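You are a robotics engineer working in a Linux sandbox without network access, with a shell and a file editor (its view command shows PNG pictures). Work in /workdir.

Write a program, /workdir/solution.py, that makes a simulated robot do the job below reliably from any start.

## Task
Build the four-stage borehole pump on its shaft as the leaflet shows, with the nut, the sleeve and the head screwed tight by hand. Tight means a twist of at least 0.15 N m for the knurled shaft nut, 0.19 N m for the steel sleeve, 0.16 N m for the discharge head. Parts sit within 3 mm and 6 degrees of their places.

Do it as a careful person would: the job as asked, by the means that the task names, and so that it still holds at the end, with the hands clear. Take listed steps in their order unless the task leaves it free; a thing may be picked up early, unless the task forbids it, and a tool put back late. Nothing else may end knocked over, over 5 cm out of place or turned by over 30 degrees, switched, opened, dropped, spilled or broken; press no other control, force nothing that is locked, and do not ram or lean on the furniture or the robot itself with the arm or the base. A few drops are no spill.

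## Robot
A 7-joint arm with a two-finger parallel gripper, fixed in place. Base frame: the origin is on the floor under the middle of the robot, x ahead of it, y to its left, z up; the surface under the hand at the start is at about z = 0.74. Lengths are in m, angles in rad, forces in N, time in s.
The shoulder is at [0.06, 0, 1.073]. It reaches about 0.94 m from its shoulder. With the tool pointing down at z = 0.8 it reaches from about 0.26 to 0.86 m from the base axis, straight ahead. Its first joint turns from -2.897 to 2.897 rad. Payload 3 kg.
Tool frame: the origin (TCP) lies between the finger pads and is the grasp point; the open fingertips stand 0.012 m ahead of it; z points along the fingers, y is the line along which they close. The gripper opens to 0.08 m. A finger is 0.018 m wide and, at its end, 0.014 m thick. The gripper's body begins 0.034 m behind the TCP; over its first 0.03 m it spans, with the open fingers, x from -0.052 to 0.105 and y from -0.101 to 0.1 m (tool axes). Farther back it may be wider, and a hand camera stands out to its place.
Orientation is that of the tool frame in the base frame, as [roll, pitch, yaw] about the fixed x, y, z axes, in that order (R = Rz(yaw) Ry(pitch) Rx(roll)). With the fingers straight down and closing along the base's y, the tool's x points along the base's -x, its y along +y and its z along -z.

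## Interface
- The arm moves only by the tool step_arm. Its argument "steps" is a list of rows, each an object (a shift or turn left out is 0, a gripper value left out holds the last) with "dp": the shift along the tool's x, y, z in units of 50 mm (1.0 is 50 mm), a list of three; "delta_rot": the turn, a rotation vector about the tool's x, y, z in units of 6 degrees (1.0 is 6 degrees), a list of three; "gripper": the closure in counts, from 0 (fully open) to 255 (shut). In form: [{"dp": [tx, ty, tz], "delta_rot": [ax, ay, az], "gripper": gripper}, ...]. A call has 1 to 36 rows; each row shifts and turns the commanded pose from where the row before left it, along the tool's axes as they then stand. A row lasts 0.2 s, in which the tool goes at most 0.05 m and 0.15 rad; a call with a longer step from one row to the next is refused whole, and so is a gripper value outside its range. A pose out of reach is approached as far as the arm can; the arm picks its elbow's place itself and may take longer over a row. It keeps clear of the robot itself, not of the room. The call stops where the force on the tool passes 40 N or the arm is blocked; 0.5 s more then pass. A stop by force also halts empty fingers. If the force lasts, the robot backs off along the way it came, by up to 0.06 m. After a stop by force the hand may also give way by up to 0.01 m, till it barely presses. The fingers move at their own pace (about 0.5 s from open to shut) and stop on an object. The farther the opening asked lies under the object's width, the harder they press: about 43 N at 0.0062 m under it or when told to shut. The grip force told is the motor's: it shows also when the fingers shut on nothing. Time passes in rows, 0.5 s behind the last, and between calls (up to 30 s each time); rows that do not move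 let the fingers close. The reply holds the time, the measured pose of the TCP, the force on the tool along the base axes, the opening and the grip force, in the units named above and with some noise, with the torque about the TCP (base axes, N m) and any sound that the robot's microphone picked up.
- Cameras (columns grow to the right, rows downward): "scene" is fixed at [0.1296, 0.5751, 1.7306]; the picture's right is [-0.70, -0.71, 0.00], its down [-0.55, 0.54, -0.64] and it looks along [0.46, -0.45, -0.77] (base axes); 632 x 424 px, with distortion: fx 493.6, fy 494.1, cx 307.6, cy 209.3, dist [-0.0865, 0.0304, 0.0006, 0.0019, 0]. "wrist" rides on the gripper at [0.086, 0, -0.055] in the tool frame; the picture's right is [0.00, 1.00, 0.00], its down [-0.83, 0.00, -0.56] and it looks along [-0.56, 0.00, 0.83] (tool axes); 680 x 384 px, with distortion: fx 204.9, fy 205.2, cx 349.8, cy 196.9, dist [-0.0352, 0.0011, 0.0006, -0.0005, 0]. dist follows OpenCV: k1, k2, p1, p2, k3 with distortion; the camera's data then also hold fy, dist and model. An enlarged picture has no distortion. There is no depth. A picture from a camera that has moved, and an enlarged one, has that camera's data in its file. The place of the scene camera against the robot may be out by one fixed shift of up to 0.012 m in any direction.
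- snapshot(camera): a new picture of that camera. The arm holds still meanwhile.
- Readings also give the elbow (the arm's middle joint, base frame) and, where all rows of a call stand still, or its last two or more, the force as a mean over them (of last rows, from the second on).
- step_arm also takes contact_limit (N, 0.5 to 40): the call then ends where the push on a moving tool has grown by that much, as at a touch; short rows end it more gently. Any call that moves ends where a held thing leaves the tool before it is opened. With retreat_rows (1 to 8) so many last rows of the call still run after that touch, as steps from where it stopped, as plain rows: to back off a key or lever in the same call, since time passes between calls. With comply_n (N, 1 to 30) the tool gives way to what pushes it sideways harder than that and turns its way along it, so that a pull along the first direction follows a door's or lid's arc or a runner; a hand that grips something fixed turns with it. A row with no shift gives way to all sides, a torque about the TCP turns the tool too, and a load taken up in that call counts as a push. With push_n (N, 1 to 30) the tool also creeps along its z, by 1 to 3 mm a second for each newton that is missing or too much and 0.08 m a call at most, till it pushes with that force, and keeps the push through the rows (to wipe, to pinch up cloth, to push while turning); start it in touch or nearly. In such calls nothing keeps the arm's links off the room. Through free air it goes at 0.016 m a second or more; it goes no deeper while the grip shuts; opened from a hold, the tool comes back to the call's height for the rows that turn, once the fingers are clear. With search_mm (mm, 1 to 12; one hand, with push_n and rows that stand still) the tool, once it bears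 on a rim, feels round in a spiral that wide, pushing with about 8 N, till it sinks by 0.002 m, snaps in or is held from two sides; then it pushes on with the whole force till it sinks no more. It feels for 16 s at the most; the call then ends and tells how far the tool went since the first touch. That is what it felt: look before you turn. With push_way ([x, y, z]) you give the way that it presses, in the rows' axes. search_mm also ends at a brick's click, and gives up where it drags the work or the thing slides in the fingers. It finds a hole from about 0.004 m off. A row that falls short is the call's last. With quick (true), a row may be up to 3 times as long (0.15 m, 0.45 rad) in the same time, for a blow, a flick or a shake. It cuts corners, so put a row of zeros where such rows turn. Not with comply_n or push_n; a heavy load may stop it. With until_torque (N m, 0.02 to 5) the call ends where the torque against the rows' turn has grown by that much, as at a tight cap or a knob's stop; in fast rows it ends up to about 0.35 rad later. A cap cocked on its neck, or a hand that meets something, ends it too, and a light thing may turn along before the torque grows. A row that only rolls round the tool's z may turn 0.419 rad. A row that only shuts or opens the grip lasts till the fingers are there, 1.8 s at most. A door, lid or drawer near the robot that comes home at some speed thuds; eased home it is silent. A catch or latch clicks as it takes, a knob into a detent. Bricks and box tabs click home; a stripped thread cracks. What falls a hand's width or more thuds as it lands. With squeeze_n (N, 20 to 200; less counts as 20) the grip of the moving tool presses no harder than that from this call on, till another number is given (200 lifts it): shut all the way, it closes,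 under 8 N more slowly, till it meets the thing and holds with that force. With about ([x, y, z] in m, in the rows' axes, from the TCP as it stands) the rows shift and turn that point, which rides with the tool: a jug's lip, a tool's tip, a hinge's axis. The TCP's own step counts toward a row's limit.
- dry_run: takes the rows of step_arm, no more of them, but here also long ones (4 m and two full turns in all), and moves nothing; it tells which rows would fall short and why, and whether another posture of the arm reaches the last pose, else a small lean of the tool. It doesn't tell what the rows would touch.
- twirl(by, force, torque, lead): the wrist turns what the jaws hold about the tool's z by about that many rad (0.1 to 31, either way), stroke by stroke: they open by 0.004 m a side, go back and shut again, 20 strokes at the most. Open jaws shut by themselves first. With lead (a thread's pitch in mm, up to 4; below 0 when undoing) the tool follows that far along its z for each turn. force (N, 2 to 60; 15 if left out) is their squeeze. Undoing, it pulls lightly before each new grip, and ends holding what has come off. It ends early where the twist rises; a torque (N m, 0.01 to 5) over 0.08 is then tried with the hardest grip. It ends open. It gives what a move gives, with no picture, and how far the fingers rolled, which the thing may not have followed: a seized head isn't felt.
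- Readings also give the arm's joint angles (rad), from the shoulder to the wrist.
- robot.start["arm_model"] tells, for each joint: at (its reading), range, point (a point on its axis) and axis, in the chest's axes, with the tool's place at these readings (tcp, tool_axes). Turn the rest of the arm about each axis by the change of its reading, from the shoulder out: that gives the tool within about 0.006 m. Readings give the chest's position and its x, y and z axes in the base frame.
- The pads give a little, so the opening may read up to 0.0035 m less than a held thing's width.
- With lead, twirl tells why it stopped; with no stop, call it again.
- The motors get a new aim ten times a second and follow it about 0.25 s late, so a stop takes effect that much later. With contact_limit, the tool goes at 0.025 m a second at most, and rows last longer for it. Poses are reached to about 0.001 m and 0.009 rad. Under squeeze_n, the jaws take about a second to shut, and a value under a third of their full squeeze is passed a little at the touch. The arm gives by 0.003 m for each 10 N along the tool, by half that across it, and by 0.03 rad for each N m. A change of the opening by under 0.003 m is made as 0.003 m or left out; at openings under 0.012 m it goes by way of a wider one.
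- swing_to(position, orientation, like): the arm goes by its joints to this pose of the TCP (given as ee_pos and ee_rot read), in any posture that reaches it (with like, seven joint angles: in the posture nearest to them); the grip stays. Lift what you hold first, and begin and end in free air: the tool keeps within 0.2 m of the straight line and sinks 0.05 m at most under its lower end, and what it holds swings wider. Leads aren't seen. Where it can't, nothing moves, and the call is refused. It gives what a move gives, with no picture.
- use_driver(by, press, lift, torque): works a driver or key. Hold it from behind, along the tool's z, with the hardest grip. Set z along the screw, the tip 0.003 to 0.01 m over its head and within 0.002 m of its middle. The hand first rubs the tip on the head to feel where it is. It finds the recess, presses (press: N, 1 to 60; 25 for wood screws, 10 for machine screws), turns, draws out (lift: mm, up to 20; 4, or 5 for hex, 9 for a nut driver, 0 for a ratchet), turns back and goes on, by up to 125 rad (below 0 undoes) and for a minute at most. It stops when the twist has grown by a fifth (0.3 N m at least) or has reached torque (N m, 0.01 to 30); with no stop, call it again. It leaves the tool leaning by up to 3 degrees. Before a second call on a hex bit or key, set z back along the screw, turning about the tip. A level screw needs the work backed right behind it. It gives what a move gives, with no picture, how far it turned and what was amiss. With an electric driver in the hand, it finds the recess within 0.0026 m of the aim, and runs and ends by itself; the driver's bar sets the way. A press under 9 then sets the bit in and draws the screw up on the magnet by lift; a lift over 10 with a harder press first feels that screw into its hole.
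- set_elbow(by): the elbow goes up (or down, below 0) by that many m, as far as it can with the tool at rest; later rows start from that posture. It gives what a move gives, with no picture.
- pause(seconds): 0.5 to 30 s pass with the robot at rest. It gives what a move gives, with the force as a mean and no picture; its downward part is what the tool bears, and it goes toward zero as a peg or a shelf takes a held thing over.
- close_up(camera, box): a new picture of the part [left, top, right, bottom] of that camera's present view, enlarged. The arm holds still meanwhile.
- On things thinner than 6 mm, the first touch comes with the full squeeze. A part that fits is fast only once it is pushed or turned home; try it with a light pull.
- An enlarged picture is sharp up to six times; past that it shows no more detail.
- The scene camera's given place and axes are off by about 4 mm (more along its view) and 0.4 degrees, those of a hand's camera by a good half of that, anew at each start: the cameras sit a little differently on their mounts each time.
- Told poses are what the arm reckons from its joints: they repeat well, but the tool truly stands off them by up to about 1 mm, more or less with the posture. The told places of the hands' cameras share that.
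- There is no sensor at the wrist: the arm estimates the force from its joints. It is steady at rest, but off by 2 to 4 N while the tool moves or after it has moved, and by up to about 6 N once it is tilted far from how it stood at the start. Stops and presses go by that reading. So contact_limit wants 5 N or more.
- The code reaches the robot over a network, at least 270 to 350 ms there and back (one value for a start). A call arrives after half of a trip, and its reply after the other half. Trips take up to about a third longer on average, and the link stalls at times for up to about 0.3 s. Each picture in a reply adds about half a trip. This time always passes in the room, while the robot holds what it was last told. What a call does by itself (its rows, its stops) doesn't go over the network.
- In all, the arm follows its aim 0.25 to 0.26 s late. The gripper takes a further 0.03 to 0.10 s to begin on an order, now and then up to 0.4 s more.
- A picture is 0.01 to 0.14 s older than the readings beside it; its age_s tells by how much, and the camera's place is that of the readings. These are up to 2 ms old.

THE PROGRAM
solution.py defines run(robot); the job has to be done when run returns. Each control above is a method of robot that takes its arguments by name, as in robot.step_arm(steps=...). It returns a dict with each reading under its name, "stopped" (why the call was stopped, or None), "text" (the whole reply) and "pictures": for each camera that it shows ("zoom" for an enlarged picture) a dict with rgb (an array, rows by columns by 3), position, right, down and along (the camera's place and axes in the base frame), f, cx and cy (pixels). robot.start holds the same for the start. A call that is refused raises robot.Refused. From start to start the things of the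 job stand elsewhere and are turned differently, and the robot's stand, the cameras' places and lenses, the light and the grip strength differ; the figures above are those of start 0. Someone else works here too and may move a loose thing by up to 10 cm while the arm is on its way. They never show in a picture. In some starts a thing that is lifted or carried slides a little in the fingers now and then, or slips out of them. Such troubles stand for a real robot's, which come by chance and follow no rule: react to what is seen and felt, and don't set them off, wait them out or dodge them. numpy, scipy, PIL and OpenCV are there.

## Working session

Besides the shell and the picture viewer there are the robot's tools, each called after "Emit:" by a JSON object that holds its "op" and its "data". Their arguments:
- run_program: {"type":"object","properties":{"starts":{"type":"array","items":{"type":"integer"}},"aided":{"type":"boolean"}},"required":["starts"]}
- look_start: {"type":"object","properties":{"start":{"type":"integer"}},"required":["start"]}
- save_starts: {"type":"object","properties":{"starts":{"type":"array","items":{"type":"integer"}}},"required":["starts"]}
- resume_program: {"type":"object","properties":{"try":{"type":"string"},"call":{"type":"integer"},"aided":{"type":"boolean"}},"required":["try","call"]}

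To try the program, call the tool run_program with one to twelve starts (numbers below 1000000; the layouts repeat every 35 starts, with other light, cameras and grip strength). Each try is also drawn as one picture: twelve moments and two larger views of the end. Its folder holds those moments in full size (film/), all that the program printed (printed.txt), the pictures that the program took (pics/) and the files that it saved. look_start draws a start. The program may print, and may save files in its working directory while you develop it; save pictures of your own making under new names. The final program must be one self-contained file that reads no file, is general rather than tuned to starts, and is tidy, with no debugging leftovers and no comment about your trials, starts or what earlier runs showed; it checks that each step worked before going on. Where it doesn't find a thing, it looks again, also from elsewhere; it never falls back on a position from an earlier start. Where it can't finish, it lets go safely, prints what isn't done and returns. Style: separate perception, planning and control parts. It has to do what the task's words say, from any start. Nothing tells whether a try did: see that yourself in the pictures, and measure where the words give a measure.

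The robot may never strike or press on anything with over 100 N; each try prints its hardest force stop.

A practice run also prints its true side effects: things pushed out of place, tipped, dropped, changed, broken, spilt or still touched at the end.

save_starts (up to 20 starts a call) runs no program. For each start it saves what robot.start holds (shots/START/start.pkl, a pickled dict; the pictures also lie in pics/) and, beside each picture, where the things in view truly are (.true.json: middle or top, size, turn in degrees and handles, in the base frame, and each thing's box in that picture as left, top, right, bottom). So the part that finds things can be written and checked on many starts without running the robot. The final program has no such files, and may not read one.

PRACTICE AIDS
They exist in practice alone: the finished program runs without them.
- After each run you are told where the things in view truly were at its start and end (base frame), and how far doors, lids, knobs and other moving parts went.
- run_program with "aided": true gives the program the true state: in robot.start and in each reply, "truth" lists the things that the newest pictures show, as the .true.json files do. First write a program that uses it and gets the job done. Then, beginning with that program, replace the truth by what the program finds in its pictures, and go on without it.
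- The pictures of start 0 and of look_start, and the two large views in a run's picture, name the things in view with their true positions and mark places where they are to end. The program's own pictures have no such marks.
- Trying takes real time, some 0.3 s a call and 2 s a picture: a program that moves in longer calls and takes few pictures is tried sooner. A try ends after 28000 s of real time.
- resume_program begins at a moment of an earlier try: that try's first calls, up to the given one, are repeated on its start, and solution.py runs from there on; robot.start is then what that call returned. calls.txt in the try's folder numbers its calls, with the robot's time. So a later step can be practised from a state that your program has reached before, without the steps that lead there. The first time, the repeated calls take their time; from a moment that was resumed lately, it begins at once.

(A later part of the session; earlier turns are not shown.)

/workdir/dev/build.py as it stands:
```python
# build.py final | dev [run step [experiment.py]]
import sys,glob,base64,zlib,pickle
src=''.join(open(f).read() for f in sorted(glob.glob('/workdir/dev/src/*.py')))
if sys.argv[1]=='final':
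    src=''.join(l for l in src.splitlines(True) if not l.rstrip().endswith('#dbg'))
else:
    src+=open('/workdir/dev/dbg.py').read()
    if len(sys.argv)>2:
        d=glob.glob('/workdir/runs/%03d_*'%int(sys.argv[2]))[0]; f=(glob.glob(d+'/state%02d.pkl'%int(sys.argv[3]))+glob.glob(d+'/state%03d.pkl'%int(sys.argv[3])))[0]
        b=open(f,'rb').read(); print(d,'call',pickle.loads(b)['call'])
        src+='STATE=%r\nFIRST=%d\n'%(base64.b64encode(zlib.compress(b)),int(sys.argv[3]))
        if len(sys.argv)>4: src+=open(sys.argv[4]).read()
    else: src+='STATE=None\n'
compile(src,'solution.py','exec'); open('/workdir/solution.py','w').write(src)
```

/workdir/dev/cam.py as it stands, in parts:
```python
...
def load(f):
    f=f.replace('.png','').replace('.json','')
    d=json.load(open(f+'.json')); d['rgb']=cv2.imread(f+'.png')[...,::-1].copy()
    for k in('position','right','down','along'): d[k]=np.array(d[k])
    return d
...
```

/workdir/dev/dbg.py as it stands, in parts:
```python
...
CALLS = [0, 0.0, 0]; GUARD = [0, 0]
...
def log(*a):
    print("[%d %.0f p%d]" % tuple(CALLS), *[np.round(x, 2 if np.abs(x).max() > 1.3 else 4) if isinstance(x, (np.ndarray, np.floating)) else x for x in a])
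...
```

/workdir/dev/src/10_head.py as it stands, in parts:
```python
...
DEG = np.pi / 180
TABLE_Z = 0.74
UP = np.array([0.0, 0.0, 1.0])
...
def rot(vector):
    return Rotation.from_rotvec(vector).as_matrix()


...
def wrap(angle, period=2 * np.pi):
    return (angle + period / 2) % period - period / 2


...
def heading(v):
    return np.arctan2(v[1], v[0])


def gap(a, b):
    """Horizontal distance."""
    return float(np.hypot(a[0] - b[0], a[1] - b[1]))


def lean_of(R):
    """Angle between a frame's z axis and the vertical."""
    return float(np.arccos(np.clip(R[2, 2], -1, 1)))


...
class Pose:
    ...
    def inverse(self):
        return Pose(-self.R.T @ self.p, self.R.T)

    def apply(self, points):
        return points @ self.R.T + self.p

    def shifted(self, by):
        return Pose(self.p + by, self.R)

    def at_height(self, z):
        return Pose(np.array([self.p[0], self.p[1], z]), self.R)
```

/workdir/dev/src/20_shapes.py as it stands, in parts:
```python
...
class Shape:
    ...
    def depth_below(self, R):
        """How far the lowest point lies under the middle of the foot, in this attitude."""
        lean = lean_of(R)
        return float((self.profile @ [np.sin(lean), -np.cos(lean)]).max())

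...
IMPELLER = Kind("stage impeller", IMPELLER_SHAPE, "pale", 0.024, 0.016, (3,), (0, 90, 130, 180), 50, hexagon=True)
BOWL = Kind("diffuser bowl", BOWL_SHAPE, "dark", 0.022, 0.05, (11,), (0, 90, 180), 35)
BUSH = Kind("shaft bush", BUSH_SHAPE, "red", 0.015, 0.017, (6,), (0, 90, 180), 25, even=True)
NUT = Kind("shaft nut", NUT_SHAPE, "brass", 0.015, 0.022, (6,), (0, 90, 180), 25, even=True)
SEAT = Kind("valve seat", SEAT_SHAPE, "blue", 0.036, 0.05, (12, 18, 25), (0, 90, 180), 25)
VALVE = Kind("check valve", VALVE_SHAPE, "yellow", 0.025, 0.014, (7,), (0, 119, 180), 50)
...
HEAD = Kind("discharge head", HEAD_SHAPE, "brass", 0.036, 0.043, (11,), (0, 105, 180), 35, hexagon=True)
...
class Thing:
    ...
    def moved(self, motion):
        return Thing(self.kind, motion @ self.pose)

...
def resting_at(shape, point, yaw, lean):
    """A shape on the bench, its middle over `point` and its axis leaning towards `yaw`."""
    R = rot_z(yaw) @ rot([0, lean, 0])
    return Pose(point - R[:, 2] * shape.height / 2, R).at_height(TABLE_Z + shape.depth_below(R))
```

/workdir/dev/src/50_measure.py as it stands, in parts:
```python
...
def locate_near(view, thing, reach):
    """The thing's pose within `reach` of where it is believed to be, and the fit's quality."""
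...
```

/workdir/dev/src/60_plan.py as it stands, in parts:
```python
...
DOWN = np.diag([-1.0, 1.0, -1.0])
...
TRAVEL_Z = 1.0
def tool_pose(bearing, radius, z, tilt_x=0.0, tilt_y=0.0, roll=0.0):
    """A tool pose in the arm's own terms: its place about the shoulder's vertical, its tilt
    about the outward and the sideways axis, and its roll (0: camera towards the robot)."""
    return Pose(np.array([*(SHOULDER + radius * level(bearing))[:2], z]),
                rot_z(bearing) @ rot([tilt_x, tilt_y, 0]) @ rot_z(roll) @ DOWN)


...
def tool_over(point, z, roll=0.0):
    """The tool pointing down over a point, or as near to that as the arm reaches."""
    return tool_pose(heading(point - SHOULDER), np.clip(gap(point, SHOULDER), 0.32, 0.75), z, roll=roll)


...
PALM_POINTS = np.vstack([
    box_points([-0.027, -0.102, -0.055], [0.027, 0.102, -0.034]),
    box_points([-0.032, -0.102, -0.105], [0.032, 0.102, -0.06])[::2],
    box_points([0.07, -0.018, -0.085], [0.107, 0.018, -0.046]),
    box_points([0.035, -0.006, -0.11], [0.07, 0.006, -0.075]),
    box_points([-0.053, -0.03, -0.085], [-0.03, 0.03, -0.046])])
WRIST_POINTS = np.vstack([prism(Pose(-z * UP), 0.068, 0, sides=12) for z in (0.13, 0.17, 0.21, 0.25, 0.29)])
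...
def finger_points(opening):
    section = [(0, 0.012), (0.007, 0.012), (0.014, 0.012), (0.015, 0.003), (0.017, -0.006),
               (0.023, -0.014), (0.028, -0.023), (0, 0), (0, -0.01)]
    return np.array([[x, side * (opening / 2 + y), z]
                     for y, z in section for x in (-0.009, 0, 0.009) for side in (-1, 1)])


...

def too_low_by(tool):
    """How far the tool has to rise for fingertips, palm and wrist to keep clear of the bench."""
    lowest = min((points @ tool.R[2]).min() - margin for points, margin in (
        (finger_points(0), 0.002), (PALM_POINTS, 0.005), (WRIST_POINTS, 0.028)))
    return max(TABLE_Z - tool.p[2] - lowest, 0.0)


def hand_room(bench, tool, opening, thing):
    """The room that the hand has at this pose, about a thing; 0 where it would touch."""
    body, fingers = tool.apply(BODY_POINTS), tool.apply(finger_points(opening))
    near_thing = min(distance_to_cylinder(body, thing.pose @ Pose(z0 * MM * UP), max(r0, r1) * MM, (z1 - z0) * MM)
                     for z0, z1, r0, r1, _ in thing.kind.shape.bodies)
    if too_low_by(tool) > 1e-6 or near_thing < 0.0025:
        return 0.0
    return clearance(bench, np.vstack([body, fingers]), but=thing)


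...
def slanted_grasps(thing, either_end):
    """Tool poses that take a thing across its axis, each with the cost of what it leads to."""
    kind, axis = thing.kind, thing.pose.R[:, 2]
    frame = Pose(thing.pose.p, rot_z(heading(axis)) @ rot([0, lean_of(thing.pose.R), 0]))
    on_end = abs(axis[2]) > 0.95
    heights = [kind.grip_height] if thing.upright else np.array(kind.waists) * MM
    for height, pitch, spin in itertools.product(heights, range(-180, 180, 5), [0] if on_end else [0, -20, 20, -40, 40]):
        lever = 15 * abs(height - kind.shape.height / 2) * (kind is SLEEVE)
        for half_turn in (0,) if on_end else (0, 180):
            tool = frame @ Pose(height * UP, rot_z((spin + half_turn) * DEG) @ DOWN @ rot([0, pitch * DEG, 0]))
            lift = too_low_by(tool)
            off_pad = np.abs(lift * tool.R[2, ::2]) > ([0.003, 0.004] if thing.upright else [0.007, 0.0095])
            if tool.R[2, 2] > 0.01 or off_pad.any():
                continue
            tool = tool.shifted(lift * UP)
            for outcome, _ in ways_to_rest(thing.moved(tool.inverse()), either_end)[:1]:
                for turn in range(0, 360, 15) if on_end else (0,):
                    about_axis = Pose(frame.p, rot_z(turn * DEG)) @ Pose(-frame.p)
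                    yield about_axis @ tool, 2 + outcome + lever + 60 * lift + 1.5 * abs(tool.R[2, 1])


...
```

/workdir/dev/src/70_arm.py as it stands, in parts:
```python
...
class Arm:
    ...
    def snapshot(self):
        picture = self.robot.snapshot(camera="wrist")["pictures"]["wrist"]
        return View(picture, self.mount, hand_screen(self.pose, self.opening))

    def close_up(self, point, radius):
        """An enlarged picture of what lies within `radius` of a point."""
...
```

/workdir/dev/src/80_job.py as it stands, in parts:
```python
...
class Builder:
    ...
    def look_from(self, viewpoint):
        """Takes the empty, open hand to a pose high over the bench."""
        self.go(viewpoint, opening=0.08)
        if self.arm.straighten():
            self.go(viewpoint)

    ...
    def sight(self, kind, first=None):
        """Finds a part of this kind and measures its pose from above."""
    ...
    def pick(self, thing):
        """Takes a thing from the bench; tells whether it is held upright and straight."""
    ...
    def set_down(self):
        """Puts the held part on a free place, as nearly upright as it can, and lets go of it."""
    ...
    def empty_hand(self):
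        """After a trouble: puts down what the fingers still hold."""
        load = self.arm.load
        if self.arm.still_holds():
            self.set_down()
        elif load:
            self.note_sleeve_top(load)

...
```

```bash
cd /workdir; grep -v "settle\|   feel" runs/022_start0/printed.txt | cut -c1-170 | head -120
```

```text
[408 0 p1] STEP 13 discharge head [0.377, 0.274, -0.222, 1.984, 0.073, 0.887, 0.733]
[411 950 p2]   look discharge head [ 0.7319 -0.0452  0.74  ] [ 3.83 -0.02] 0 0.97
[412 950 p2]   grasp [-0.0671  0.6734  0.776   0.     -0.     -1.1287] True 0.061 0.0
[415 956 p3]   hover [-0.1447 -0.1485] 0.98
[417 962 p3]    grip 0.0421 26.0
[421 968 p4]   in hand [-0.1576 -0.0722  0.5418] [-0.034   0.0685 -0.23  ] 0.93
[425 975 p4]   foot at 179.06
[428 978 p5]   on pump [ 0.3197 -0.349   0.1421] 0.21025239632620932 0.95
The head finds no thread in this end of the sleeve; the sleeve is turned over.
[428 978 p5] STEP 10 valve seat [0.36, 0.229, -0.206, 1.946, 0.059, 0.974, 0.82]
[430 979 p6]   on pump [ 0.2442 -0.4098  0.2006] 0.20742535956150188 0.95
[434 987 p6]    grip 0.0421 25.8
[436 989 p6]   set down [-0.1987  0.4698  0.776  -0.0002 -0.0001 -1.0482] 0
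[440 996 p7]   in hand [-0.3655 -0.9383  0.4021] [ 0.0497 -0.1923  0.1514] 0.96
[441 999 p7]    ! stopped in row 4: the force on the tool changed by as much as was aske None [ 0.5201 -0.0932  0.776 ] [-1.3  0.6 -2.2] 0.0421
[443 1002 p7] STEP 10 valve seat [0.204, 0.264, -0.368, 2.494, 0.23, 0.412, 0.883]
[446 1008 p8]   on pump [-0.3288  0.656  -1.2699] 0.4223681848639184 0.91
[450 1065 p8]    twirl [0.6544 0.0998 0.9229] 0.0713 -12.008 5
[452 1066 p9]   on pump [0.1  0.46 2.6 ] 0.2197573287108253 0.86
[456 1136 p9]    twirl [0.6538 0.0991 0.926 ] 0.071 -12.008 6
[458 1138 p10]   on pump [-0.18  0.58  4.09] 0.09346488306260652 0.82
[462 1144 p10]    grip 0.0559 43.1
[464 1152 p10]   set down [ 0.5331  0.47    0.8763 -0.0045  0.0026  1.0474] 180
[468 1159 p11]   in hand [-0.3129  0.3186 -0.3932] [0.1913 0.1349 0.0067] 0.91
[471 1165 p11] STEP 10 valve seat [0.143, -0.002, 0.393, 2.477, -0.012, 0.674, -1.031]
[475 1171 p12]   on pump [-0.7425  0.3602 -0.4558] 0.20385444186033547 0.89
[475 1171 p12] STEP 11 check valve [-0.019, 0.25, 0.197, 1.976, -0.061, 0.92, -1.005]
[477 1173 p13]   on pump [-0.7444  0.2488  0.6401] 0.20664920844687135 0.97
[477 1173 p13] STEP 12 steel sleeve [-0.019, 0.253, 0.195, 1.97, -0.061, 0.922, -1.007]
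[480 1178 p14]   look steel sleeve [0.465  0.2382 0.881 ] [ 0.5479 -0.5044] 180 0.82
[481 1178 p14]   grasp [ 0.53  0.47  0.85 -1.45 -0.34  1.8 ] False 0.074 8.8
[485 1188 p15]   hover [ 0.9276 -0.7907] 0.84
[487 1193 p15]    grip 0.0559 43.1
[488 1193 p15]   set down [0.46 0.47 0.77 0.09 0.01 1.65] 90
[492 1202 p16]   in hand [-1.051   0.3172 -1.1353] [0.004  0.0908 0.    ] 0.82
[493 1206 p16]    ! stopped in row 4: the force on the tool changed by as much as was aske None [0.4826 0.2083 0.7673] [-1.5  1.3 -0.7] 0.0556
[498 1213 p17]   look steel sleeve [0.499  0.1786 0.768 ] [-0.6566 -0.2583] 90 0.69
[499 1213 p17]   grasp [ 0.65  0.47  0.77 -0.    0.    1.47] False 0.074 3.6
[502 1219 p18]   hover [-2.39 -2.3 ] 0.68
[504 1224 p18]    grip 0.0551 42.8
[505 1224 p18]   set down [ 0.53  0.47  0.87  1.36 -0.78  1.05] 0
[509 1234 p19]   in hand [-1.69  0.41  4.75] [-0.   -1.73  0.  ] 0.6
[510 1234 p19]   set down [ 0.53  0.47  0.86  1.33 -0.76  1.05] 0
[512 1237 p20]   in hand [-5.22  0.2  -3.02] [-0.    2.33 -0.  ] 0.55
[513 1240 p20]    ! stopped in row 4: the force on the tool changed by as much as was aske None [0.4657 0.2374 0.8667] [ 2.  -1.3 -4. ] 0.0551
[519 1251 p21]   look steel sleeve [0.4644 0.2373 0.74  ] [-0.17 -2.06] 0 0.83
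[520 1251 p21]   grasp [ 0.5306  0.4689  0.876   0.     -0.      1.0376] True 0.074 0.0
[522 1254 p22]   hover [-0.3558 -0.2654] 0.79
[524 1260 p22]    grip 0.0551 42.7
[528 1266 p23]   in hand [-0.0421 -0.3367 -0.085 ] [ 0.1663 -0.1153 -0.0058] 0.9
[535 1281 p23]   foot at 49.88
[538 1285 p24]   on pump [0.19 0.31 4.2 ] 0.09305689136849978 0.83
[542 1354 p24]    twirl [0.6545 0.0995 0.9211] 0.0702 18.675 7
[544 1356 p25]   on pump [ 0.1362 -0.1234 -0.3477] 0.03548214502056221 0.87
[548 1374 p25]    ! the twist at the wrist rose to the torque asked for None [0.654  0.1004 0.9215] [-1.5  0.4  0.4] 0.071
[548 1374 p25]    twirl [0.654  0.1004 0.9215] 0.071 0.017 2
[550 1376 p26]   on pump [-0.1167  0.0065 -0.2607] 0.1112446216848564 0.86
[550 1376 p26] STEP 13 discharge head [0.344, 0.267, -0.187, 1.972, 0.061, 0.909, 1.372]
[553 1380 p27]   look discharge head [ 0.5196 -0.0935  0.74  ] [0.1532 0.8599] 0 0.97
[554 1380 p27]   grasp [-0.2006  0.469   0.776   0.     -0.     -1.0335] True 0.061 0.0
[556 1385 p28]   hover [-0.0429 -0.2603] 0.98
[558 1391 p28]    grip 0.0421 25.8
[562 1397 p29]   in hand [ 0.352   0.4069 -0.0722] [-0.0165  0.2604 -0.0769] 0.94
[566 1404 p29]   foot at 184.08
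[569 1408 p30]   on pump [0.13 0.08 4.7 ] 0.05643445420945391 0.96
[573 1479 p30]    twirl [0.6551 0.099  0.9557] 0.0643 16.755 6
[575 1481 p31]   on pump [ 0.1001 -0.0973  0.3255] 0.1327691590089897 0.98
[579 1513 p31]    ! the twist at the wrist rose to the torque asked for None [0.6548 0.0997 0.955 ] [0.1 2.2 1. ] 0.0643
[579 1513 p31]    twirl [0.6548 0.0997 0.955 ] 0.0643 2.286 3
[581 1514 p32]   on pump [0.4069 0.0298 0.2202] 0.2028194210601071 0.98
END [582, 1516.8, 32]                                                                                                                                                     
```

```bash
cd /workdir && cat > dev/exp/tip.py <<'E'
_ways=ways_to_rest
def tipping(load, either_end):
    kind, axis, ways = load.kind, load.pose.R[:, 2], []
    for rest in kind.rests:
        for slack, side in itertools.product(range(-15, 16, 5), (1, -1)):
            pitch = wrap(side * (rest + slack) * DEG - np.arctan2(-axis[0], -axis[2]))
            if abs(pitch) > 100 * DEG or not 0 <= rest + slack <= 180: continue
            R = DOWN @ rot([0, pitch, 0])
            part = load.moved(Pose(np.zeros(3), R))
            tool = Pose(-part.centre, R).at_height(TABLE_Z + kind.shape.depth_below(part.pose.R) - part.pose.p[2])
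            fall = too_low_by(tool)
            if fall < 0.012:
                ways.append((0.06 * (180-rest) + .1 * abs(slack) + 0.5 * abs(pitch) + 100 * fall, tool.shifted(fall * UP)))
    return sorted(ways, key=lambda way: way[0])
def experiment(b):
    global ways_to_rest, straight_grasps
    ways_to_rest=tipping; straight_grasps=lambda t:[]
    b.either_end=lambda k:False; b.right_way_round=lambda t:t
    a=b.arm; rec=[]
    def tr(p):
        T=[t for t in a.last_truth if t.get("middle") is not None]
        return min(T,key=lambda t:gap(t["middle"],p))
    for kind in (IMPELLER, BOWL, SEAT, VALVE, HEAD, BUSH, NUT):
        try:
            thing=b.sight(kind)
            for k in range(3):
                GUARD[0]=GUARD[1]
                b.pick(thing); thing=b.set_down()
                b.look_from(tool_over(thing.centre,TRAVEL_Z,np.clip(a.roll,-1.2,2.4)))
                a.snapshot()
                v=a.close_up(thing.centre,max(kind.shape.radius,kind.shape.height/2)+.022)
                T=a.robot.snapshot(camera="wrist")["truth"]
                t=min([t for t in T if kind.name.split()[-1] in t["name"]],key=lambda t:gap(t["middle"],thing.centre))
                pose,q=locate_near(v,thing,.022)
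                log("RESULT",kind.name,round(lean_of(thing.pose.R)/DEG),thing.centre,heading(thing.pose.R[:,2])/DEG,q,{k:v for k,v in t.items() if k!="box"})
                rec.append((kind.name,CALLS[2],thing.pose.p,thing.pose.R,t)); pickle.dump(rec,open("rec.pkl","wb"))
                if q>.6: thing.pose=pose
                else: thing.pose=thing.pose.shifted((np.array(t["middle"])-thing.centre)*[1,1,0])
                if lean_of(thing.pose.R)>170*DEG: break
        except Trouble as e:
            log("TROUBLE",e)
            try: b.empty_hand()
            except Trouble as e: log(e)
E
python3 dev/build.py dev 14 0 dev/exp/tip.py; python3 -c "
import json;print(json.load(open('/workdir/shots/0/pics/000_wrist.true.json')))" | cut -c1-700
```

```text
/workdir/runs/014_start0 call 30
{'time_s': 0.0, 'things': [{'name': 'stage impeller', 'centre': [0.402, 0.199, 0.751], 'size': [0.039, 0.04, 0.022], 'yaw': 1.0, 'tilt': 0, 'foot_top_z': [0.74, 0.762], 'box': [549, 90, 570, 109]}, {'name': 'diffuser bowl', 'centre': [0.645, -0.311, 0.751], 'size': [0.05, 0.05, 0.022], 'yaw': 102.0, 'tilt': 0, 'foot_top_z': [0.74, 0.762], 'box': [334, 179, 352, 198]}, {'name': 'stage impeller', 'centre': [0.703, 0.239, 0.751], 'size': [0.039, 0.04, 0.022], 'yaw': -90.0, 'tilt': 0, 'foot_top_z': [0.74, 0.762], 'box': [511, 198, 526, 209]}, {'name': 'diffuser bowl', 'centre': [0.811, -0.159, 0.751], 'size': [0.05, 0.05, 0.022], 'yaw': -10.0, 'tilt': 0, 'foot_top_z': [0.74, 0.762], 'box': [381,
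```

```bash
cd /workdir && sed -i 's/t\["middle"\]/t["centre"]/g' dev/exp/tip.py && python3 - <<'E'
f='/workdir/dev/exp/tip.py'; s=open(f).read()
s=s.replace('''T=a.robot.snapshot(camera="wrist")["truth"]''','''T=a.robot.snapshot(camera="wrist")["truth"]
                if isinstance(T,dict): T=T.get("things") or T.get("wrist")''')
open(f,'w').write(s)
E
grep -n "truth" dev/*.py | head -5; python3 dev/build.py dev 14 0 dev/exp/tip.py
```

```text
dev/lib.py:31:def truth(s):
/workdir/runs/014_start0 call 30
```

Emit:
{"op": "resume_program", "data": {"try": "014_start0", "call": 30, "aided": true}}

```text
start 0: the program ran to its end; ended at 280 s after 123 calls; force stops 0; side effects: none; picture: runs/023_start0/film.png
truly, at the start (base frame, m): stage impeller middle [0.402, 0.199, 0.751], turned 1.0 degrees; diffuser bowl middle [0.645, -0.311, 0.751], turned 102.0 degrees; stage impeller middle [0.703, 0.239, 0.751], turned -90.0 degrees; diffuser bowl middle [0.811, -0.159, 0.751], turned -10.0 degrees; stage impeller middle [0.553, -0.101, 0.751], turned -120.0 degrees; diffuser bowl middle [0.815, -0.275, 0.751], turned 4.0 degrees; stage impeller middle [0.788, 0.467, 0.751], turned 145.0 degrees; diffuser bowl middle [0.685, -0.169, 0.751], turned 63.0 degrees; shaft bush middle [0.543, 0.178, 0.746], turned 46.0 degrees; valve seat middle [0.501, 0.114, 0.758], turned 88.0 degrees; check valve middle [0.774, 0.327, 0.752], turned 113.0 degrees; knurled shaft nut middle [0.735, 0.165, 0.746], turned -165.0 degrees; steel sleeve middle [0.54, -0.221, 0.768], turned 14.0 degrees; discharge head middle [0.733, -0.046, 0.759], turned 142.0 degrees
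truly, at the end (base frame, m): 
el [ 0.32 -0.51  2.12] [-1.  -0.1 -0.7]
[149 277 p30]    swung [-0.   -0.3   0.01  2.38  0.    1.07  1.08]
Traceback (most recent call last):
  File "solution.py", line 1747, in run
    if "experiment" in globals(): experiment(b)
                                  ~~~~~~~~~~^^^
  File "solution.py", line 1790, in experiment
    t=min([t for t in T if kind.name.split()[-1] in t["name"]],key=lambda t:gap(t["centre"],thing.centre))
ValueError: min() iterable argument is empty

END [153, 278.6, 33]
```

```bash
cd /workdir; grep -v "settle\|   feel" runs/023_start0/printed.txt | cut -c1-260 | head -150
```

```text
[33 58 p2]   look stage impeller [0.7017 0.239  0.74  ] [2.06 4.83] 0 0.93
[34 58 p2]   grasp [ 0.3565  0.6847  0.764  -0.3132 -0.4196 -0.6412] False 0.034 8.7
[37 65 p3]   hover [ 0.541  -0.4192] 0.89
[39 70 p3]    grip 0.0151 29.6
[40 70 p3]   set down [ 0.66  0.55  0.76 -0.96  0.02  1.55] 85
[44 82 p4]   in hand [-2.12 -0.15  1.91] [-0.0238 -0.2161  0.8452] 0.79
[52 94 p7] RESULT stage impeller 90 [0.4978 0.3247 0.76  ] 126.16 0.7791968335387527 {'name': 'stage impeller', 'centre': [0.495, 0.326, 0.76], 'size': [0.039, 0.04, 0.022], 'yaw': 37.0, 'tilt': 90, 'foot_top_z': [0.737, 0.783]}
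[53 94 p7]   grasp [ 0.63  0.54  0.76  0.52 -0.    1.57] False 0.058 3.5
[56 101 p8]   hover [ 0.57 -1.47] 0.81
[58 106 p8]    grip 0.0389 27.7
[59 106 p8]   set down [ 0.64  0.54  0.76 -0.96  0.    1.57] 175
[63 115 p9]   in hand [-4.46  0.56  3.13] [ -0.09 -19.7   -0.47] 0.87
[64 115 p9]   set down [ 0.64  0.55  0.77 -1.13 -0.    1.57] 165
[66 118 p10]   in hand [-0.4017 -0.2237 -0.0904] [-0.0016  0.2357 -0.5877] 0.84
[74 130 p13] RESULT stage impeller 180 [0.4978 0.3253 0.7509] 131.61 0.19253985711899363 {'name': 'stage impeller', 'centre': [0.521, 0.303, 0.753], 'size': [0.039, 0.04, 0.022], 'yaw': 33.0, 'tilt': 132, 'foot_top_z': [0.727, 0.779]}
[76 136 p14]   look diffuser bowl [ 0.6839 -0.169   0.74  ] [-1.7   1.09] 0 0.83
[77 136 p14]   grasp [-0.26  0.65  0.76  0.25  0.46  2.63] False 0.068 8.9
[80 143 p15]   hover [0.031  0.1393] 0.91
[82 149 p15]    grip 0.0489 29.2
[83 149 p15]   set down [-0.7141  0.5799  0.7677 -0.5135  0.9087  0.5144] 90
[87 160 p16]   in hand [ 1.5  -0.03  2.08] [ 0.09 -3.16  0.01] 0.92
[88 160 p16]   set down [-0.7119  0.5821  0.7659 -0.4958  0.8819  0.5122] 85
[90 163 p17]   in hand [ 0.1397 -0.0809  0.2756] [ 0.0216 -0.1721 -0.    ] 0.91
[97 179 p17]    swung [-0.66  0.06 -0.07  1.97  0.01  1.12 -0.51]
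[101 180 p20] RESULT diffuser bowl 90 [ 0.4874 -0.3772  0.766 ] -11.14 0.9348378583653854 {'name': 'diffuser bowl', 'centre': [0.49, -0.378, 0.765], 'size': [0.05, 0.05, 0.022], 'yaw': -101.0, 'tilt': 90, 'foot_top_z': [0.733, 0.797]}
[102 180 p20]   grasp [-0.7214  0.5707  0.766   0.5391 -0.3065  0.4246] False 0.07 4.4
[105 188 p21]   hover [-1.0257  0.3885] 0.63
[106 192 p21]    ! stopped in row 6: the force on the tool changed by as much as was aske None [ 0.4868 -0.3765  0.7705] [-1.   1.2 -1.6] 0.0699
[106 192 p21] TROUBLE the hand touched something on its way to the diffuser bowl
[109 199 p22]   look valve seat [0.4993 0.1141 0.74  ] [-2.01 -3.71] 0 1.0
[110 199 p22]   grasp [ 0.2541  0.4538  0.776   0.3217 -0.5193  0.5546] False 0.068 8.2
[113 205 p23]   hover [1.0045 0.506 ] 1.0
[115 211 p23]    grip 0.0491 26.1
[116 211 p23]   set down [ 0.05  0.41  0.77 -0.85 -0.45  2.06] 90
[120 221 p24]   in hand [ 1.03    0.3956 -1.0281] [-0.1959 -0.6141  0.    ] 0.91
[128 232 p27] RESULT valve seat 90 [0.4797 0.004  0.7665] 120.31 1.0 {'name': 'valve seat', 'centre': [0.474, -0.001, 0.765], 'size': [0.05, 0.05, 0.037], 'yaw': -150.0, 'tilt': 90, 'foot_top_z': [0.732, 0.798]}
[129 232 p27]   grasp [-0.0141  0.4161  0.7665  0.6749  0.4017 -1.0339] False 0.071 4.2
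[132 244 p28]   hover [-0.0103  1.0284] 0.86
[134 249 p28]    grip 0.0494 27.3
[135 249 p28]   set down [ 0.0087  0.4202  0.769  -0.529  -0.3062 -1.0461] 170
[139 258 p29]   in hand [-2.1  -0.48 -1.11] [ 0.01 -2.82 -0.  ] 0.95
[140 258 p29]   set down [ 0.0129  0.4197  0.7671 -0.4876 -0.2795 -1.0503] 170
[142 261 p30]   in hand [ 0.4088 -0.0398  0.4978] [-0.0023  0.5651  0.    ] 0.92
[143 264 p30]    ! stopped in row 4: the force on the tool changed by as much as was aske None [0.48   0.0049 0.7682] [-1.  -0.1 -0.7] 0.0494
[149 277 p30]    swung [-0.   -0.3   0.01  2.38  0.    1.07  1.08]
Traceback (most recent call last):
  File "solution.py", line 1747, in run
    if "experiment" in globals(): experiment(b)
                                  ~~~~~~~~~~^^^
  File "solution.py", line 1790, in experiment
    t=min([t for t in T if kind.name.split()[-1] in t["name"]],key=lambda t:gap(t["centre"],thing.centre))
ValueError: min() iterable argument is empty

END [153, 278.6, 33]                                                                                                                                                                                                                                                
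```

View /workdir/runs/023_start0/film.png

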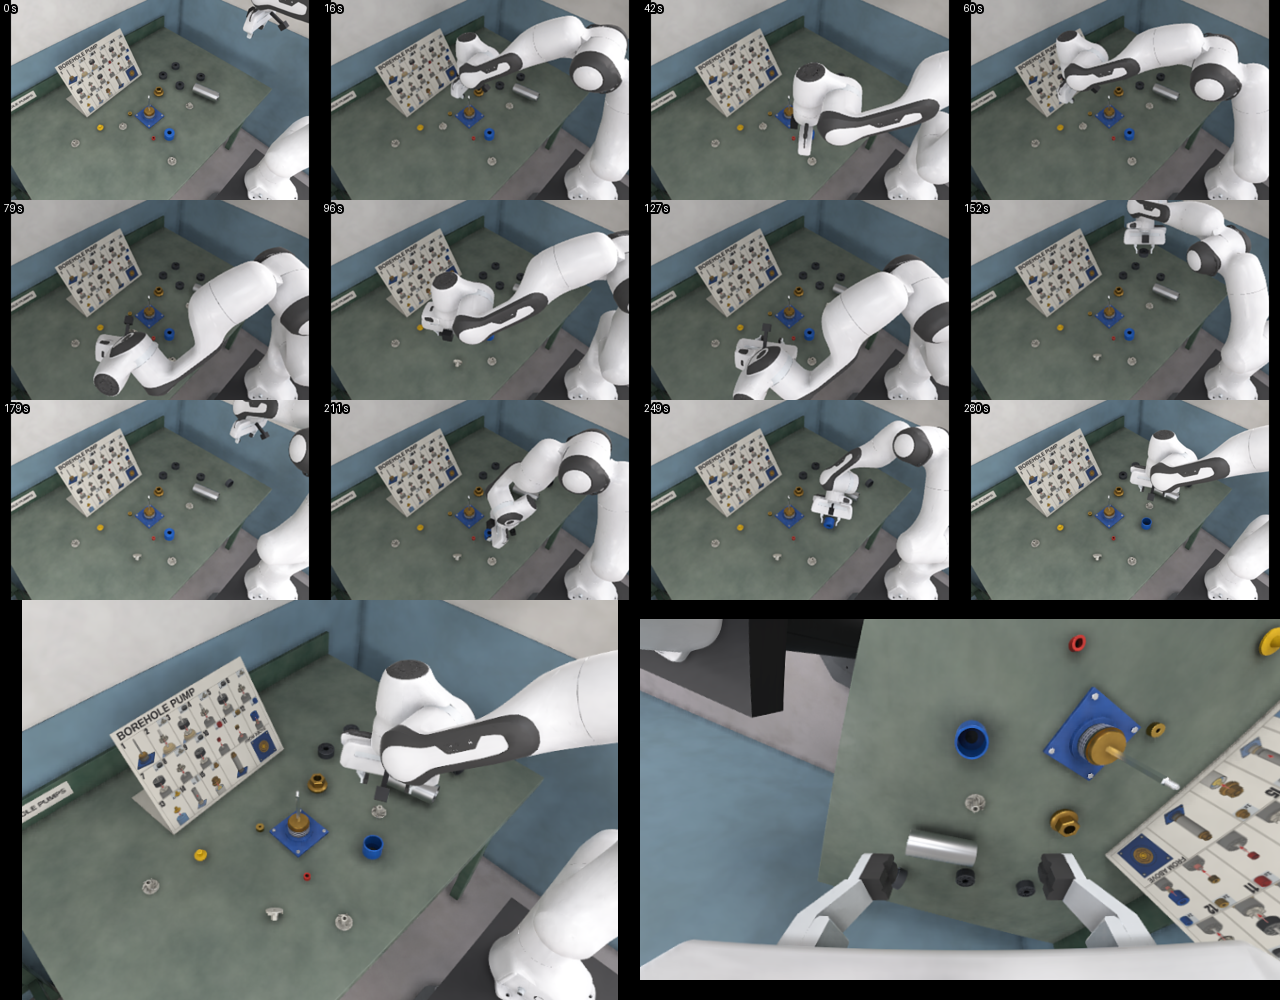

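```bash
cd /workdir && ls runs/023_start0/pics | tr '\n' ' '; cat dev/mont.py; cat dev/lib.py
```

```text
038_wrist.json 038_wrist.png 039_wrist.json 039_wrist.png 042_zoom.json 042_zoom.png 048_zoom.json 048_zoom.png 057_zoom.json 057_zoom.png 065_wrist.json 065_wrist.png 066_zoom.json 066_zoom.png 067_wrist.json 067_wrist.png 072_zoom.json 072_zoom.png 081_zoom.json 081_zoom.png 084_zoom.json 084_zoom.png 092_wrist.json 092_wrist.png 093_zoom.json 093_zoom.png 094_wrist.json 094_wrist.png 097_zoom.json 097_zoom.png 101_zoom.json 101_zoom.png 111_zoom.json 111_zoom.png 114_zoom.json 114_zoom.png 125_wrist.json 125_wrist.png 126_zoom.json 126_zoom.png 127_wrist.json 127_wrist.png 131_zoom.json 131_zoom.png 137_zoom.json 137_zoom.png 141_zoom.json 141_zoom.png 149_zoom.json 149_zoom.png 156_wrist.json 156_wrist.png 157_zoom.json 157_zoom.png 158_wrist.json 158_wrist.png 163_zoom.json 163_zoom.png 171_zoom.json 171_zoom.png 174_zoom.json 174_zoom.png 185_wrist.json 185_wrist.png 186_zoom.json 186_zoom.png 187_wrist.json 187_wrist.png import sys,cv2,numpy as np
out=sys.argv[1]; cols=int(sys.argv[2]); sc=float(sys.argv[3]); fs=sys.argv[4:]
ims=[cv2.imread(f) for f in fs]
ims=[cv2.resize(i,None,fx=sc,fy=sc,interpolation=cv2.INTER_AREA if sc<1 else cv2.INTER_CUBIC) for i in ims]
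h=max(i.shape[0] for i in ims); w=max(i.shape[1] for i in ims)
rows=-(-len(ims)//cols); M=np.zeros((rows*h,cols*w,3),np.uint8)
for k,(i,f) in enumerate(zip(ims,fs)):
    y,x=k//cols*h,k%cols*w; M[y:y+i.shape[0],x:x+i.shape[1]]=i
    cv2.putText(M,f.split('/')[-1][:-4],(x+3,y+12),0,.4,(0,255,255),1)
cv2.imwrite(out,M)
import sys,glob,json,os,pickle
sys.path.insert(0,'/workdir/dev')
for _f in sorted(glob.glob('/workdir/dev/src/*.py')): exec(compile(open(_f).read(),_f,'exec'))
from cam import load
def log(*a): pass
np.set_printoptions(precision=4,suppress=True,linewidth=160)
def rundir(run): return glob.glob(f'/workdir/runs/{run:03d}_*')[0]
def pic(run,n): return load(glob.glob(f'{rundir(run)}/pics/{n:03d}_*.png')[0])
def overlay(v,items,sc=1.0):
    im=cv2.resize(v.rgb,None,fx=sc,fy=sc,interpolation=cv2.INTER_CUBIC)
    for shape,pose in items:
        X,T=edges_in_view(v,shape,pose)
        for p in (v.project(pose.apply(X))+.5)*sc-.5: cv2.circle(im,(int(p[0]*16),int(p[1]*16)),12,(0,255,0),-1,cv2.LINE_AA,4)
    return im
def tile(ims,cols,out='/tmp/a.png',sc=1):
    if sc!=1: ims=[cv2.resize(i,None,fx=sc,fy=sc,interpolation=cv2.INTER_AREA) for i in ims]
    h=max(i.shape[0] for i in ims); w=max(i.shape[1] for i in ims); M=np.zeros((-(-len(ims)//cols)*h,cols*w,3),np.uint8)
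    for k,i in enumerate(ims): M[k//cols*h:k//cols*h+i.shape[0],k%cols*w:k%cols*w+i.shape[1]]=i
    cv2.imwrite(out,M[...,::-1])
def peaks(views,pose,rs,zs,sides=0,k=10,shape=None,centres=[(0,0)],turn=0):
    from scipy.ndimage import maximum_filter
    M=np.zeros((len(zs),len(rs)))
    a=(np.arange(72)+.5)/72*2*np.pi; nm=(np.floor(a*sides/(2*np.pi))+.5)*2*np.pi/sides if sides else a
    U=np.c_[np.cos(a+turn),np.sin(a+turn),0*a]/np.cos(a-nm)[:,None]; T=np.c_[-np.sin(nm+turn),np.cos(nm+turn),0*a]@pose.R.T
    for c in centres:
      X=pose.apply((rs[None,:,None,None]*U+zs[:,None,None,None]*UP+[*c,0])*MM)
      for v in views: M+=np.sqrt(v.contrast(v.project(X),v.normals(X,T),.7)).mean(-1)/len(views)/len(centres)
    I=np.argwhere(M==maximum_filter(M,5)); I=sorted(I,key=lambda i:-M[tuple(i)])[:k]
    return [(round(float(rs[j]),1),round(float(zs[i]),1),round(float(M[i,j]),2)) for i,j in I]
KN={'stage impeller':'impeller','diffuser bowl':'bowl','shaft bush':'bush','valve seat':'seat','check valve':'valve','knurled shaft nut':'nut','steel sleeve':'sleeve','discharge head':'head'}
def truth(s):
    T={}
    for c in('scene','wrist'):
        d=json.load(open(f'/workdir/shots/{s}/pics/000_{c}.true.json'))
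        for t in d['things']: T[(t['name'],tuple(t['centre']))]=t
    return list(T.values())
def start(s): return pickle.load(open(f'/workdir/shots/{s}/start.pkl','rb'))
KK=dict(impeller=IMPELLER,bowl=BOWL,bush=BUSH,seat=SEAT,valve=VALVE,nut=NUT,sleeve=SLEEVE,head=HEAD)
COL=dict(bench=(40,70,40),grey=(120,120,120),red=(255,0,0),blue=(0,0,255),brass=(180,120,0),yellow=(255,255,0),dark=(120,0,120),pale=(255,255,255),steel=(0,200,200))
def show(p):
    im=np.zeros(p.in_view.shape+(3,),np.uint8); im[p.masks['open']]=60
    for k,c in COL.items(): im[p.masks[k]]=c
    return im
def start_views(s):
    st=start(s); tool=Pose(np.array(st['ee_pos']),Rotation.from_euler('xyz',st['ee_rot']).as_matrix())
    return View(st['pictures']['scene']),View(st['pictures']['wrist'],screen=hand_screen(tool,.08))
```

```bash
cd /workdir/runs/023_start0/pics && python3 /workdir/dev/mont.py /tmp/a.png 3 0.7 066_zoom.png 072_zoom.png 084_zoom.png 093_zoom.png 126_zoom.png 131_zoom.png 157_zoom.png 163_zoom.png 186_zoom.png
```

```text
(no output)
```

View /tmp/a.png

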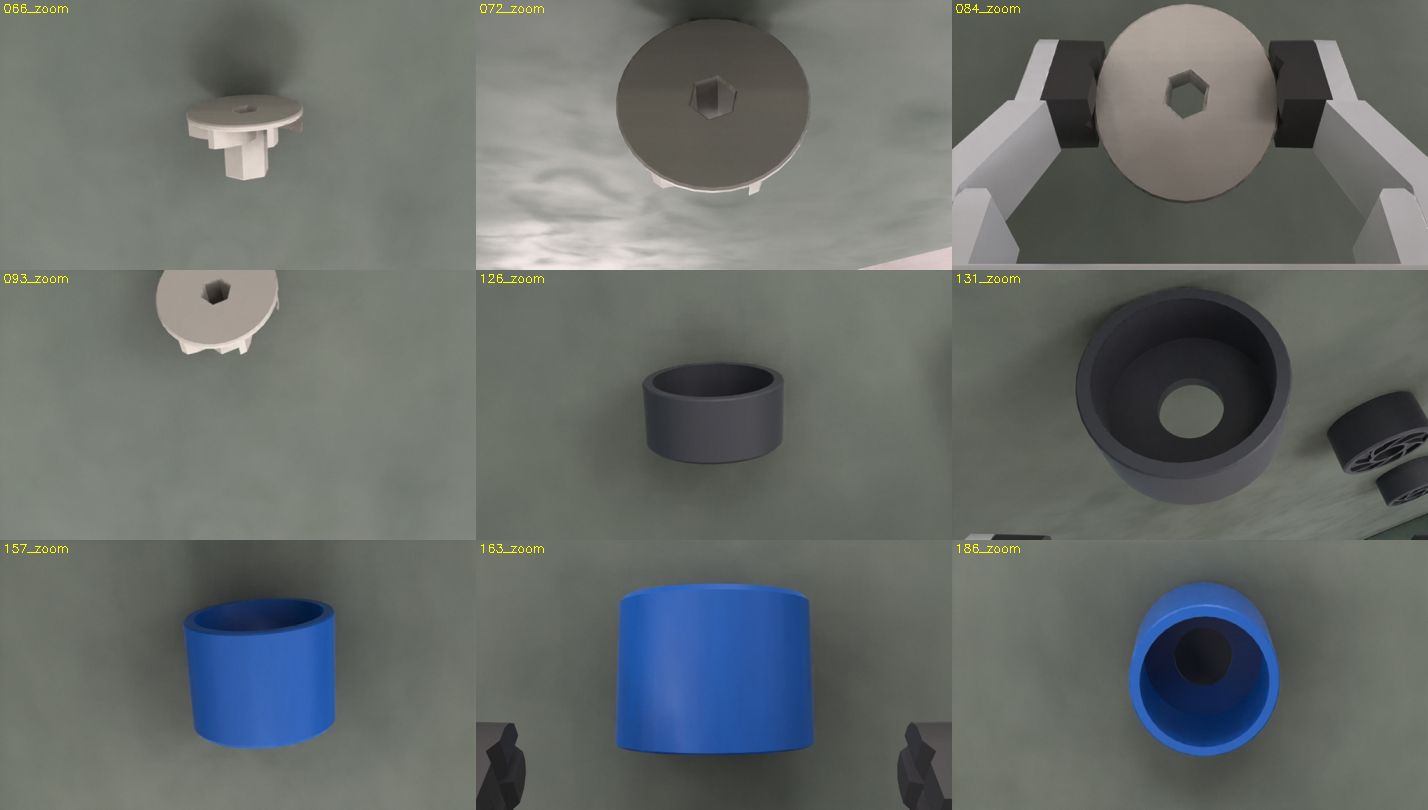

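```bash
cd /workdir && grep -A6 "^\[105 " runs/023_start0/printed.txt | cut -c1-220; cat > /tmp/u1.py <<'E'
exec(open('/workdir/dev/lib.py').read())
t=tool_pose(-0.7214,0.5707,0.766,0.5391,-0.3065,0.4246); t.p=np.array([0.4868,-0.3765,0.7705])
print(t.R)
for p in ([.107,0,-.046],[.107,.018,-.046],[.107,-.018,-.046],[.105,0,-.034],[.027,.1,-.034],[.027,-.1,-.034],[.009,.049,.012],[.009,-.049,.012]): print(p,(t.apply(np.array(p))[2]-.74)*1e3)
print(too_low_by(t), (t.apply(PALM_POINTS)[:,2].min()-.74)*1e3,(t.apply(WRIST_POINTS)[:,2].min()-.74)*1e3)
print(t.inverse().apply(np.array([0.49,-0.378,0.765]))*1e3)
E
python3 /tmp/u1.py; sed -n '128,134p' runs/023_start0/calls.txt
```

```text
[105 188 p21]   hover [-1.0257  0.3885] 0.63
[106 192 p21]    ! stopped in row 6: the force on the tool changed by as much as was aske None [ 0.4868 -0.3765  0.7705] [-1.   1.2 -1.6] 0.0699
[106 192 p21]    feel [-0.75 -0.12  4.5 ] [-1.   1.2 -1.6]
[106 192 p21] TROUBLE the hand touched something on its way to the diffuser bowl
[109 199 p22]   look valve seat [0.4993 0.1141 0.74  ] [-2.01 -3.71] 0 1.0
[110 199 p22]   grasp [ 0.2541  0.4538  0.776   0.3217 -0.5193  0.5546] False 0.068 8.2
[113 205 p23]   hover [1.0045 0.506 ] 1.0
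[[-0.814   0.1889  0.5493]
 [ 0.3416  0.9205  0.1897]
 [-0.4698  0.342  -0.8138]]
[0.107, 0, -0.046] 17.661148849581252
[0.107, 0.018, -0.046] 23.817480668321455
[0.107, -0.018, -0.046] 11.504817030841163
[0.105, 0, -0.034] 8.835262167413482
[0.027, 0.1, -0.034] 79.68513085016914
[0.027, -0.1, -0.034] 11.281443975278528
[0.009, 0.049, 0.012] 33.26470534963666
[0.009, -0.049, 0.012] -0.25310121905985916
0.0 10.597407106529566 96.9960216270045
[-0.533  -2.6575  5.9493]
128 233.4 s snapshot
129 235.7 s dry_run
130 241.8 s step_arm
131 244.0 s step_arm
132 244.4 s close_up
133 247.6 s step_arm
134 249.3 s step_arm
```

```bash
cd /workdir && python3 - <<'E'
f='dev/src/60_plan.py'; s=open(f).read()
s=s.replace('''def too_low_by(tool):''','''def too_low_by(tool, opening=0.0):''').replace("(finger_points(0), 0.002)","(finger_points(opening), 0.002)")
s=s.replace("if too_low_by(tool) > 1e-6 or","if too_low_by(tool, opening) > 1e-6 or")
s=s.replace("            lift = too_low_by(tool)\n","            lift = too_low_by(tool, 2 * kind.shape.radius + 0.018)\n")
open(f,'w').write(s)
f='dev/exp/tip.py'; s=open(f).read()
s=s.replace("(IMPELLER, BOWL, SEAT, VALVE, HEAD, BUSH, NUT)","(VALVE, HEAD, BUSH, NUT, BOWL)")
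s=s.replace('''t=min([t for t in T if kind.name.split()[-1] in t["name"]],key=lambda t:gap(t["centre"],thing.centre))''','''t=min([t for t in T if kind.name.split()[-1] in t["name"]] or [dict(centre=thing.centre)],key=lambda t:gap(t["centre"],thing.centre))''')
s=s.replace("                if q>.6: thing.pose=pose","""                if 'tilt' in t and abs(t['tilt']-lean_of(thing.pose.R)/DEG)>5:
                    thing.pose=resting_at(kind.shape,np.array(t['centre']),heading(thing.pose.R[:,2]),t['tilt']*DEG)
                    v=a.close_up(thing.centre,max(kind.shape.radius,kind.shape.height/2)+.022); pose,q=locate_near(v,thing,.022); log(q)
                if q>.6: thing.pose=pose""")
open(f,'w').write(s)
E
python3 dev/build.py dev 14 0 dev/exp/tip.py
```

```text
/workdir/runs/014_start0 call 30
```

Emit:
{"op": "resume_program", "data": {"try": "014_start0", "call": 30, "aided": true}}

```text
start 0: the program ran to its end; ended at 317 s after 147 calls; force stops 1, the hardest at 40 N; side effects: bh bowl is still touched; picture: runs/024_start0/film.png
truly, at the start (base frame, m): stage impeller middle [0.402, 0.199, 0.751], turned 1.0 degrees; diffuser bowl middle [0.645, -0.311, 0.751], turned 102.0 degrees; stage impeller middle [0.703, 0.239, 0.751], turned -90.0 degrees; diffuser bowl middle [0.811, -0.159, 0.751], turned -10.0 degrees; stage impeller middle [0.553, -0.101, 0.751], turned -120.0 degrees; diffuser bowl middle [0.815, -0.275, 0.751], turned 4.0 degrees; stage impeller middle [0.788, 0.467, 0.751], turned 145.0 degrees; diffuser bowl middle [0.685, -0.169, 0.751], turned 63.0 degrees; shaft bush middle [0.543, 0.178, 0.746], turned 46.0 degrees; valve seat middle [0.501, 0.114, 0.758], turned 88.0 degrees; check valve middle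 [0.774, 0.327, 0.752], turned 113.0 degrees; knurled shaft nut middle [0.735, 0.165, 0.746], turned -165.0 degrees; steel sleeve middle [0.54, -0.221, 0.768], turned 14.0 degrees; discharge head middle [0.733, -0.046, 0.759], turned 142.0 degrees
truly, at the end (base frame, m): stage impeller middle [0.402, 0.199, 0.751], turned 1.0 degrees; diffuser bowl middle [0.645, -0.311, 0.751], turned 102.0 degrees; stage impeller middle [0.703, 0.239, 0.751], turned -90.0 degrees; diffuser bowl middle [0.811, -0.159, 0.751], turned -10.0 degrees; stage impeller middle [0.553, -0.101, 0.751], turned -120.0 degrees; diffuser bowl middle [0.815, -0.275, 0.751], turned 4.0 degrees; stage impeller middle [0.788, 0.467, 0.751], turned 145.0 degrees; diffuser bowl middle [0.648, -0.118, 0.822], turned 140.0 degrees; shaft bush middle [0.512, 0.227, 0.746], turned -147.0 degrees; valve seat middle [0.501, 0.114, 0.758], turned 88.0 degrees; check valve middle [0.499, 0.326, 0.752], turned 122.0 degrees; knurled shaft nut middle [0.622, 0.25, 0.746], turned 141.0 degrees; steel sleeve middle [0.54, -0.221, 0.768], turned 14.0 degrees; discharge head middle [0.45, -0.384, 0.759], turned 79.0 degrees; leaflet middle [0.99, 0.138, 0.873], turned -85.0 degrees
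 not get where it was sent
[176 314 p40]   set down [-0.1841  0.601   0.7677 -0.8965  0.5365  1.0316] 90
[177 316 p40]    ! stopped in row 3: the arm was blocked (forearm on something outside);  None [ 0.6548 -0.1096  0.8225] [-0.3 -1.3  2.2] 0.0491
[177 316 p40]    short [-0.1822  0.6048  0.8225 -0.8822  0.5318  1.0178] [-0.1841  0.601   0.7927 -0.8965  0.5365  1.0316] [0.141, 0.979, -0.143, 1.321, -0.572, 1.639, -0.616]
[177 316 p40] the arm did not get where it was sent
END [177, 316.5, 40]
```

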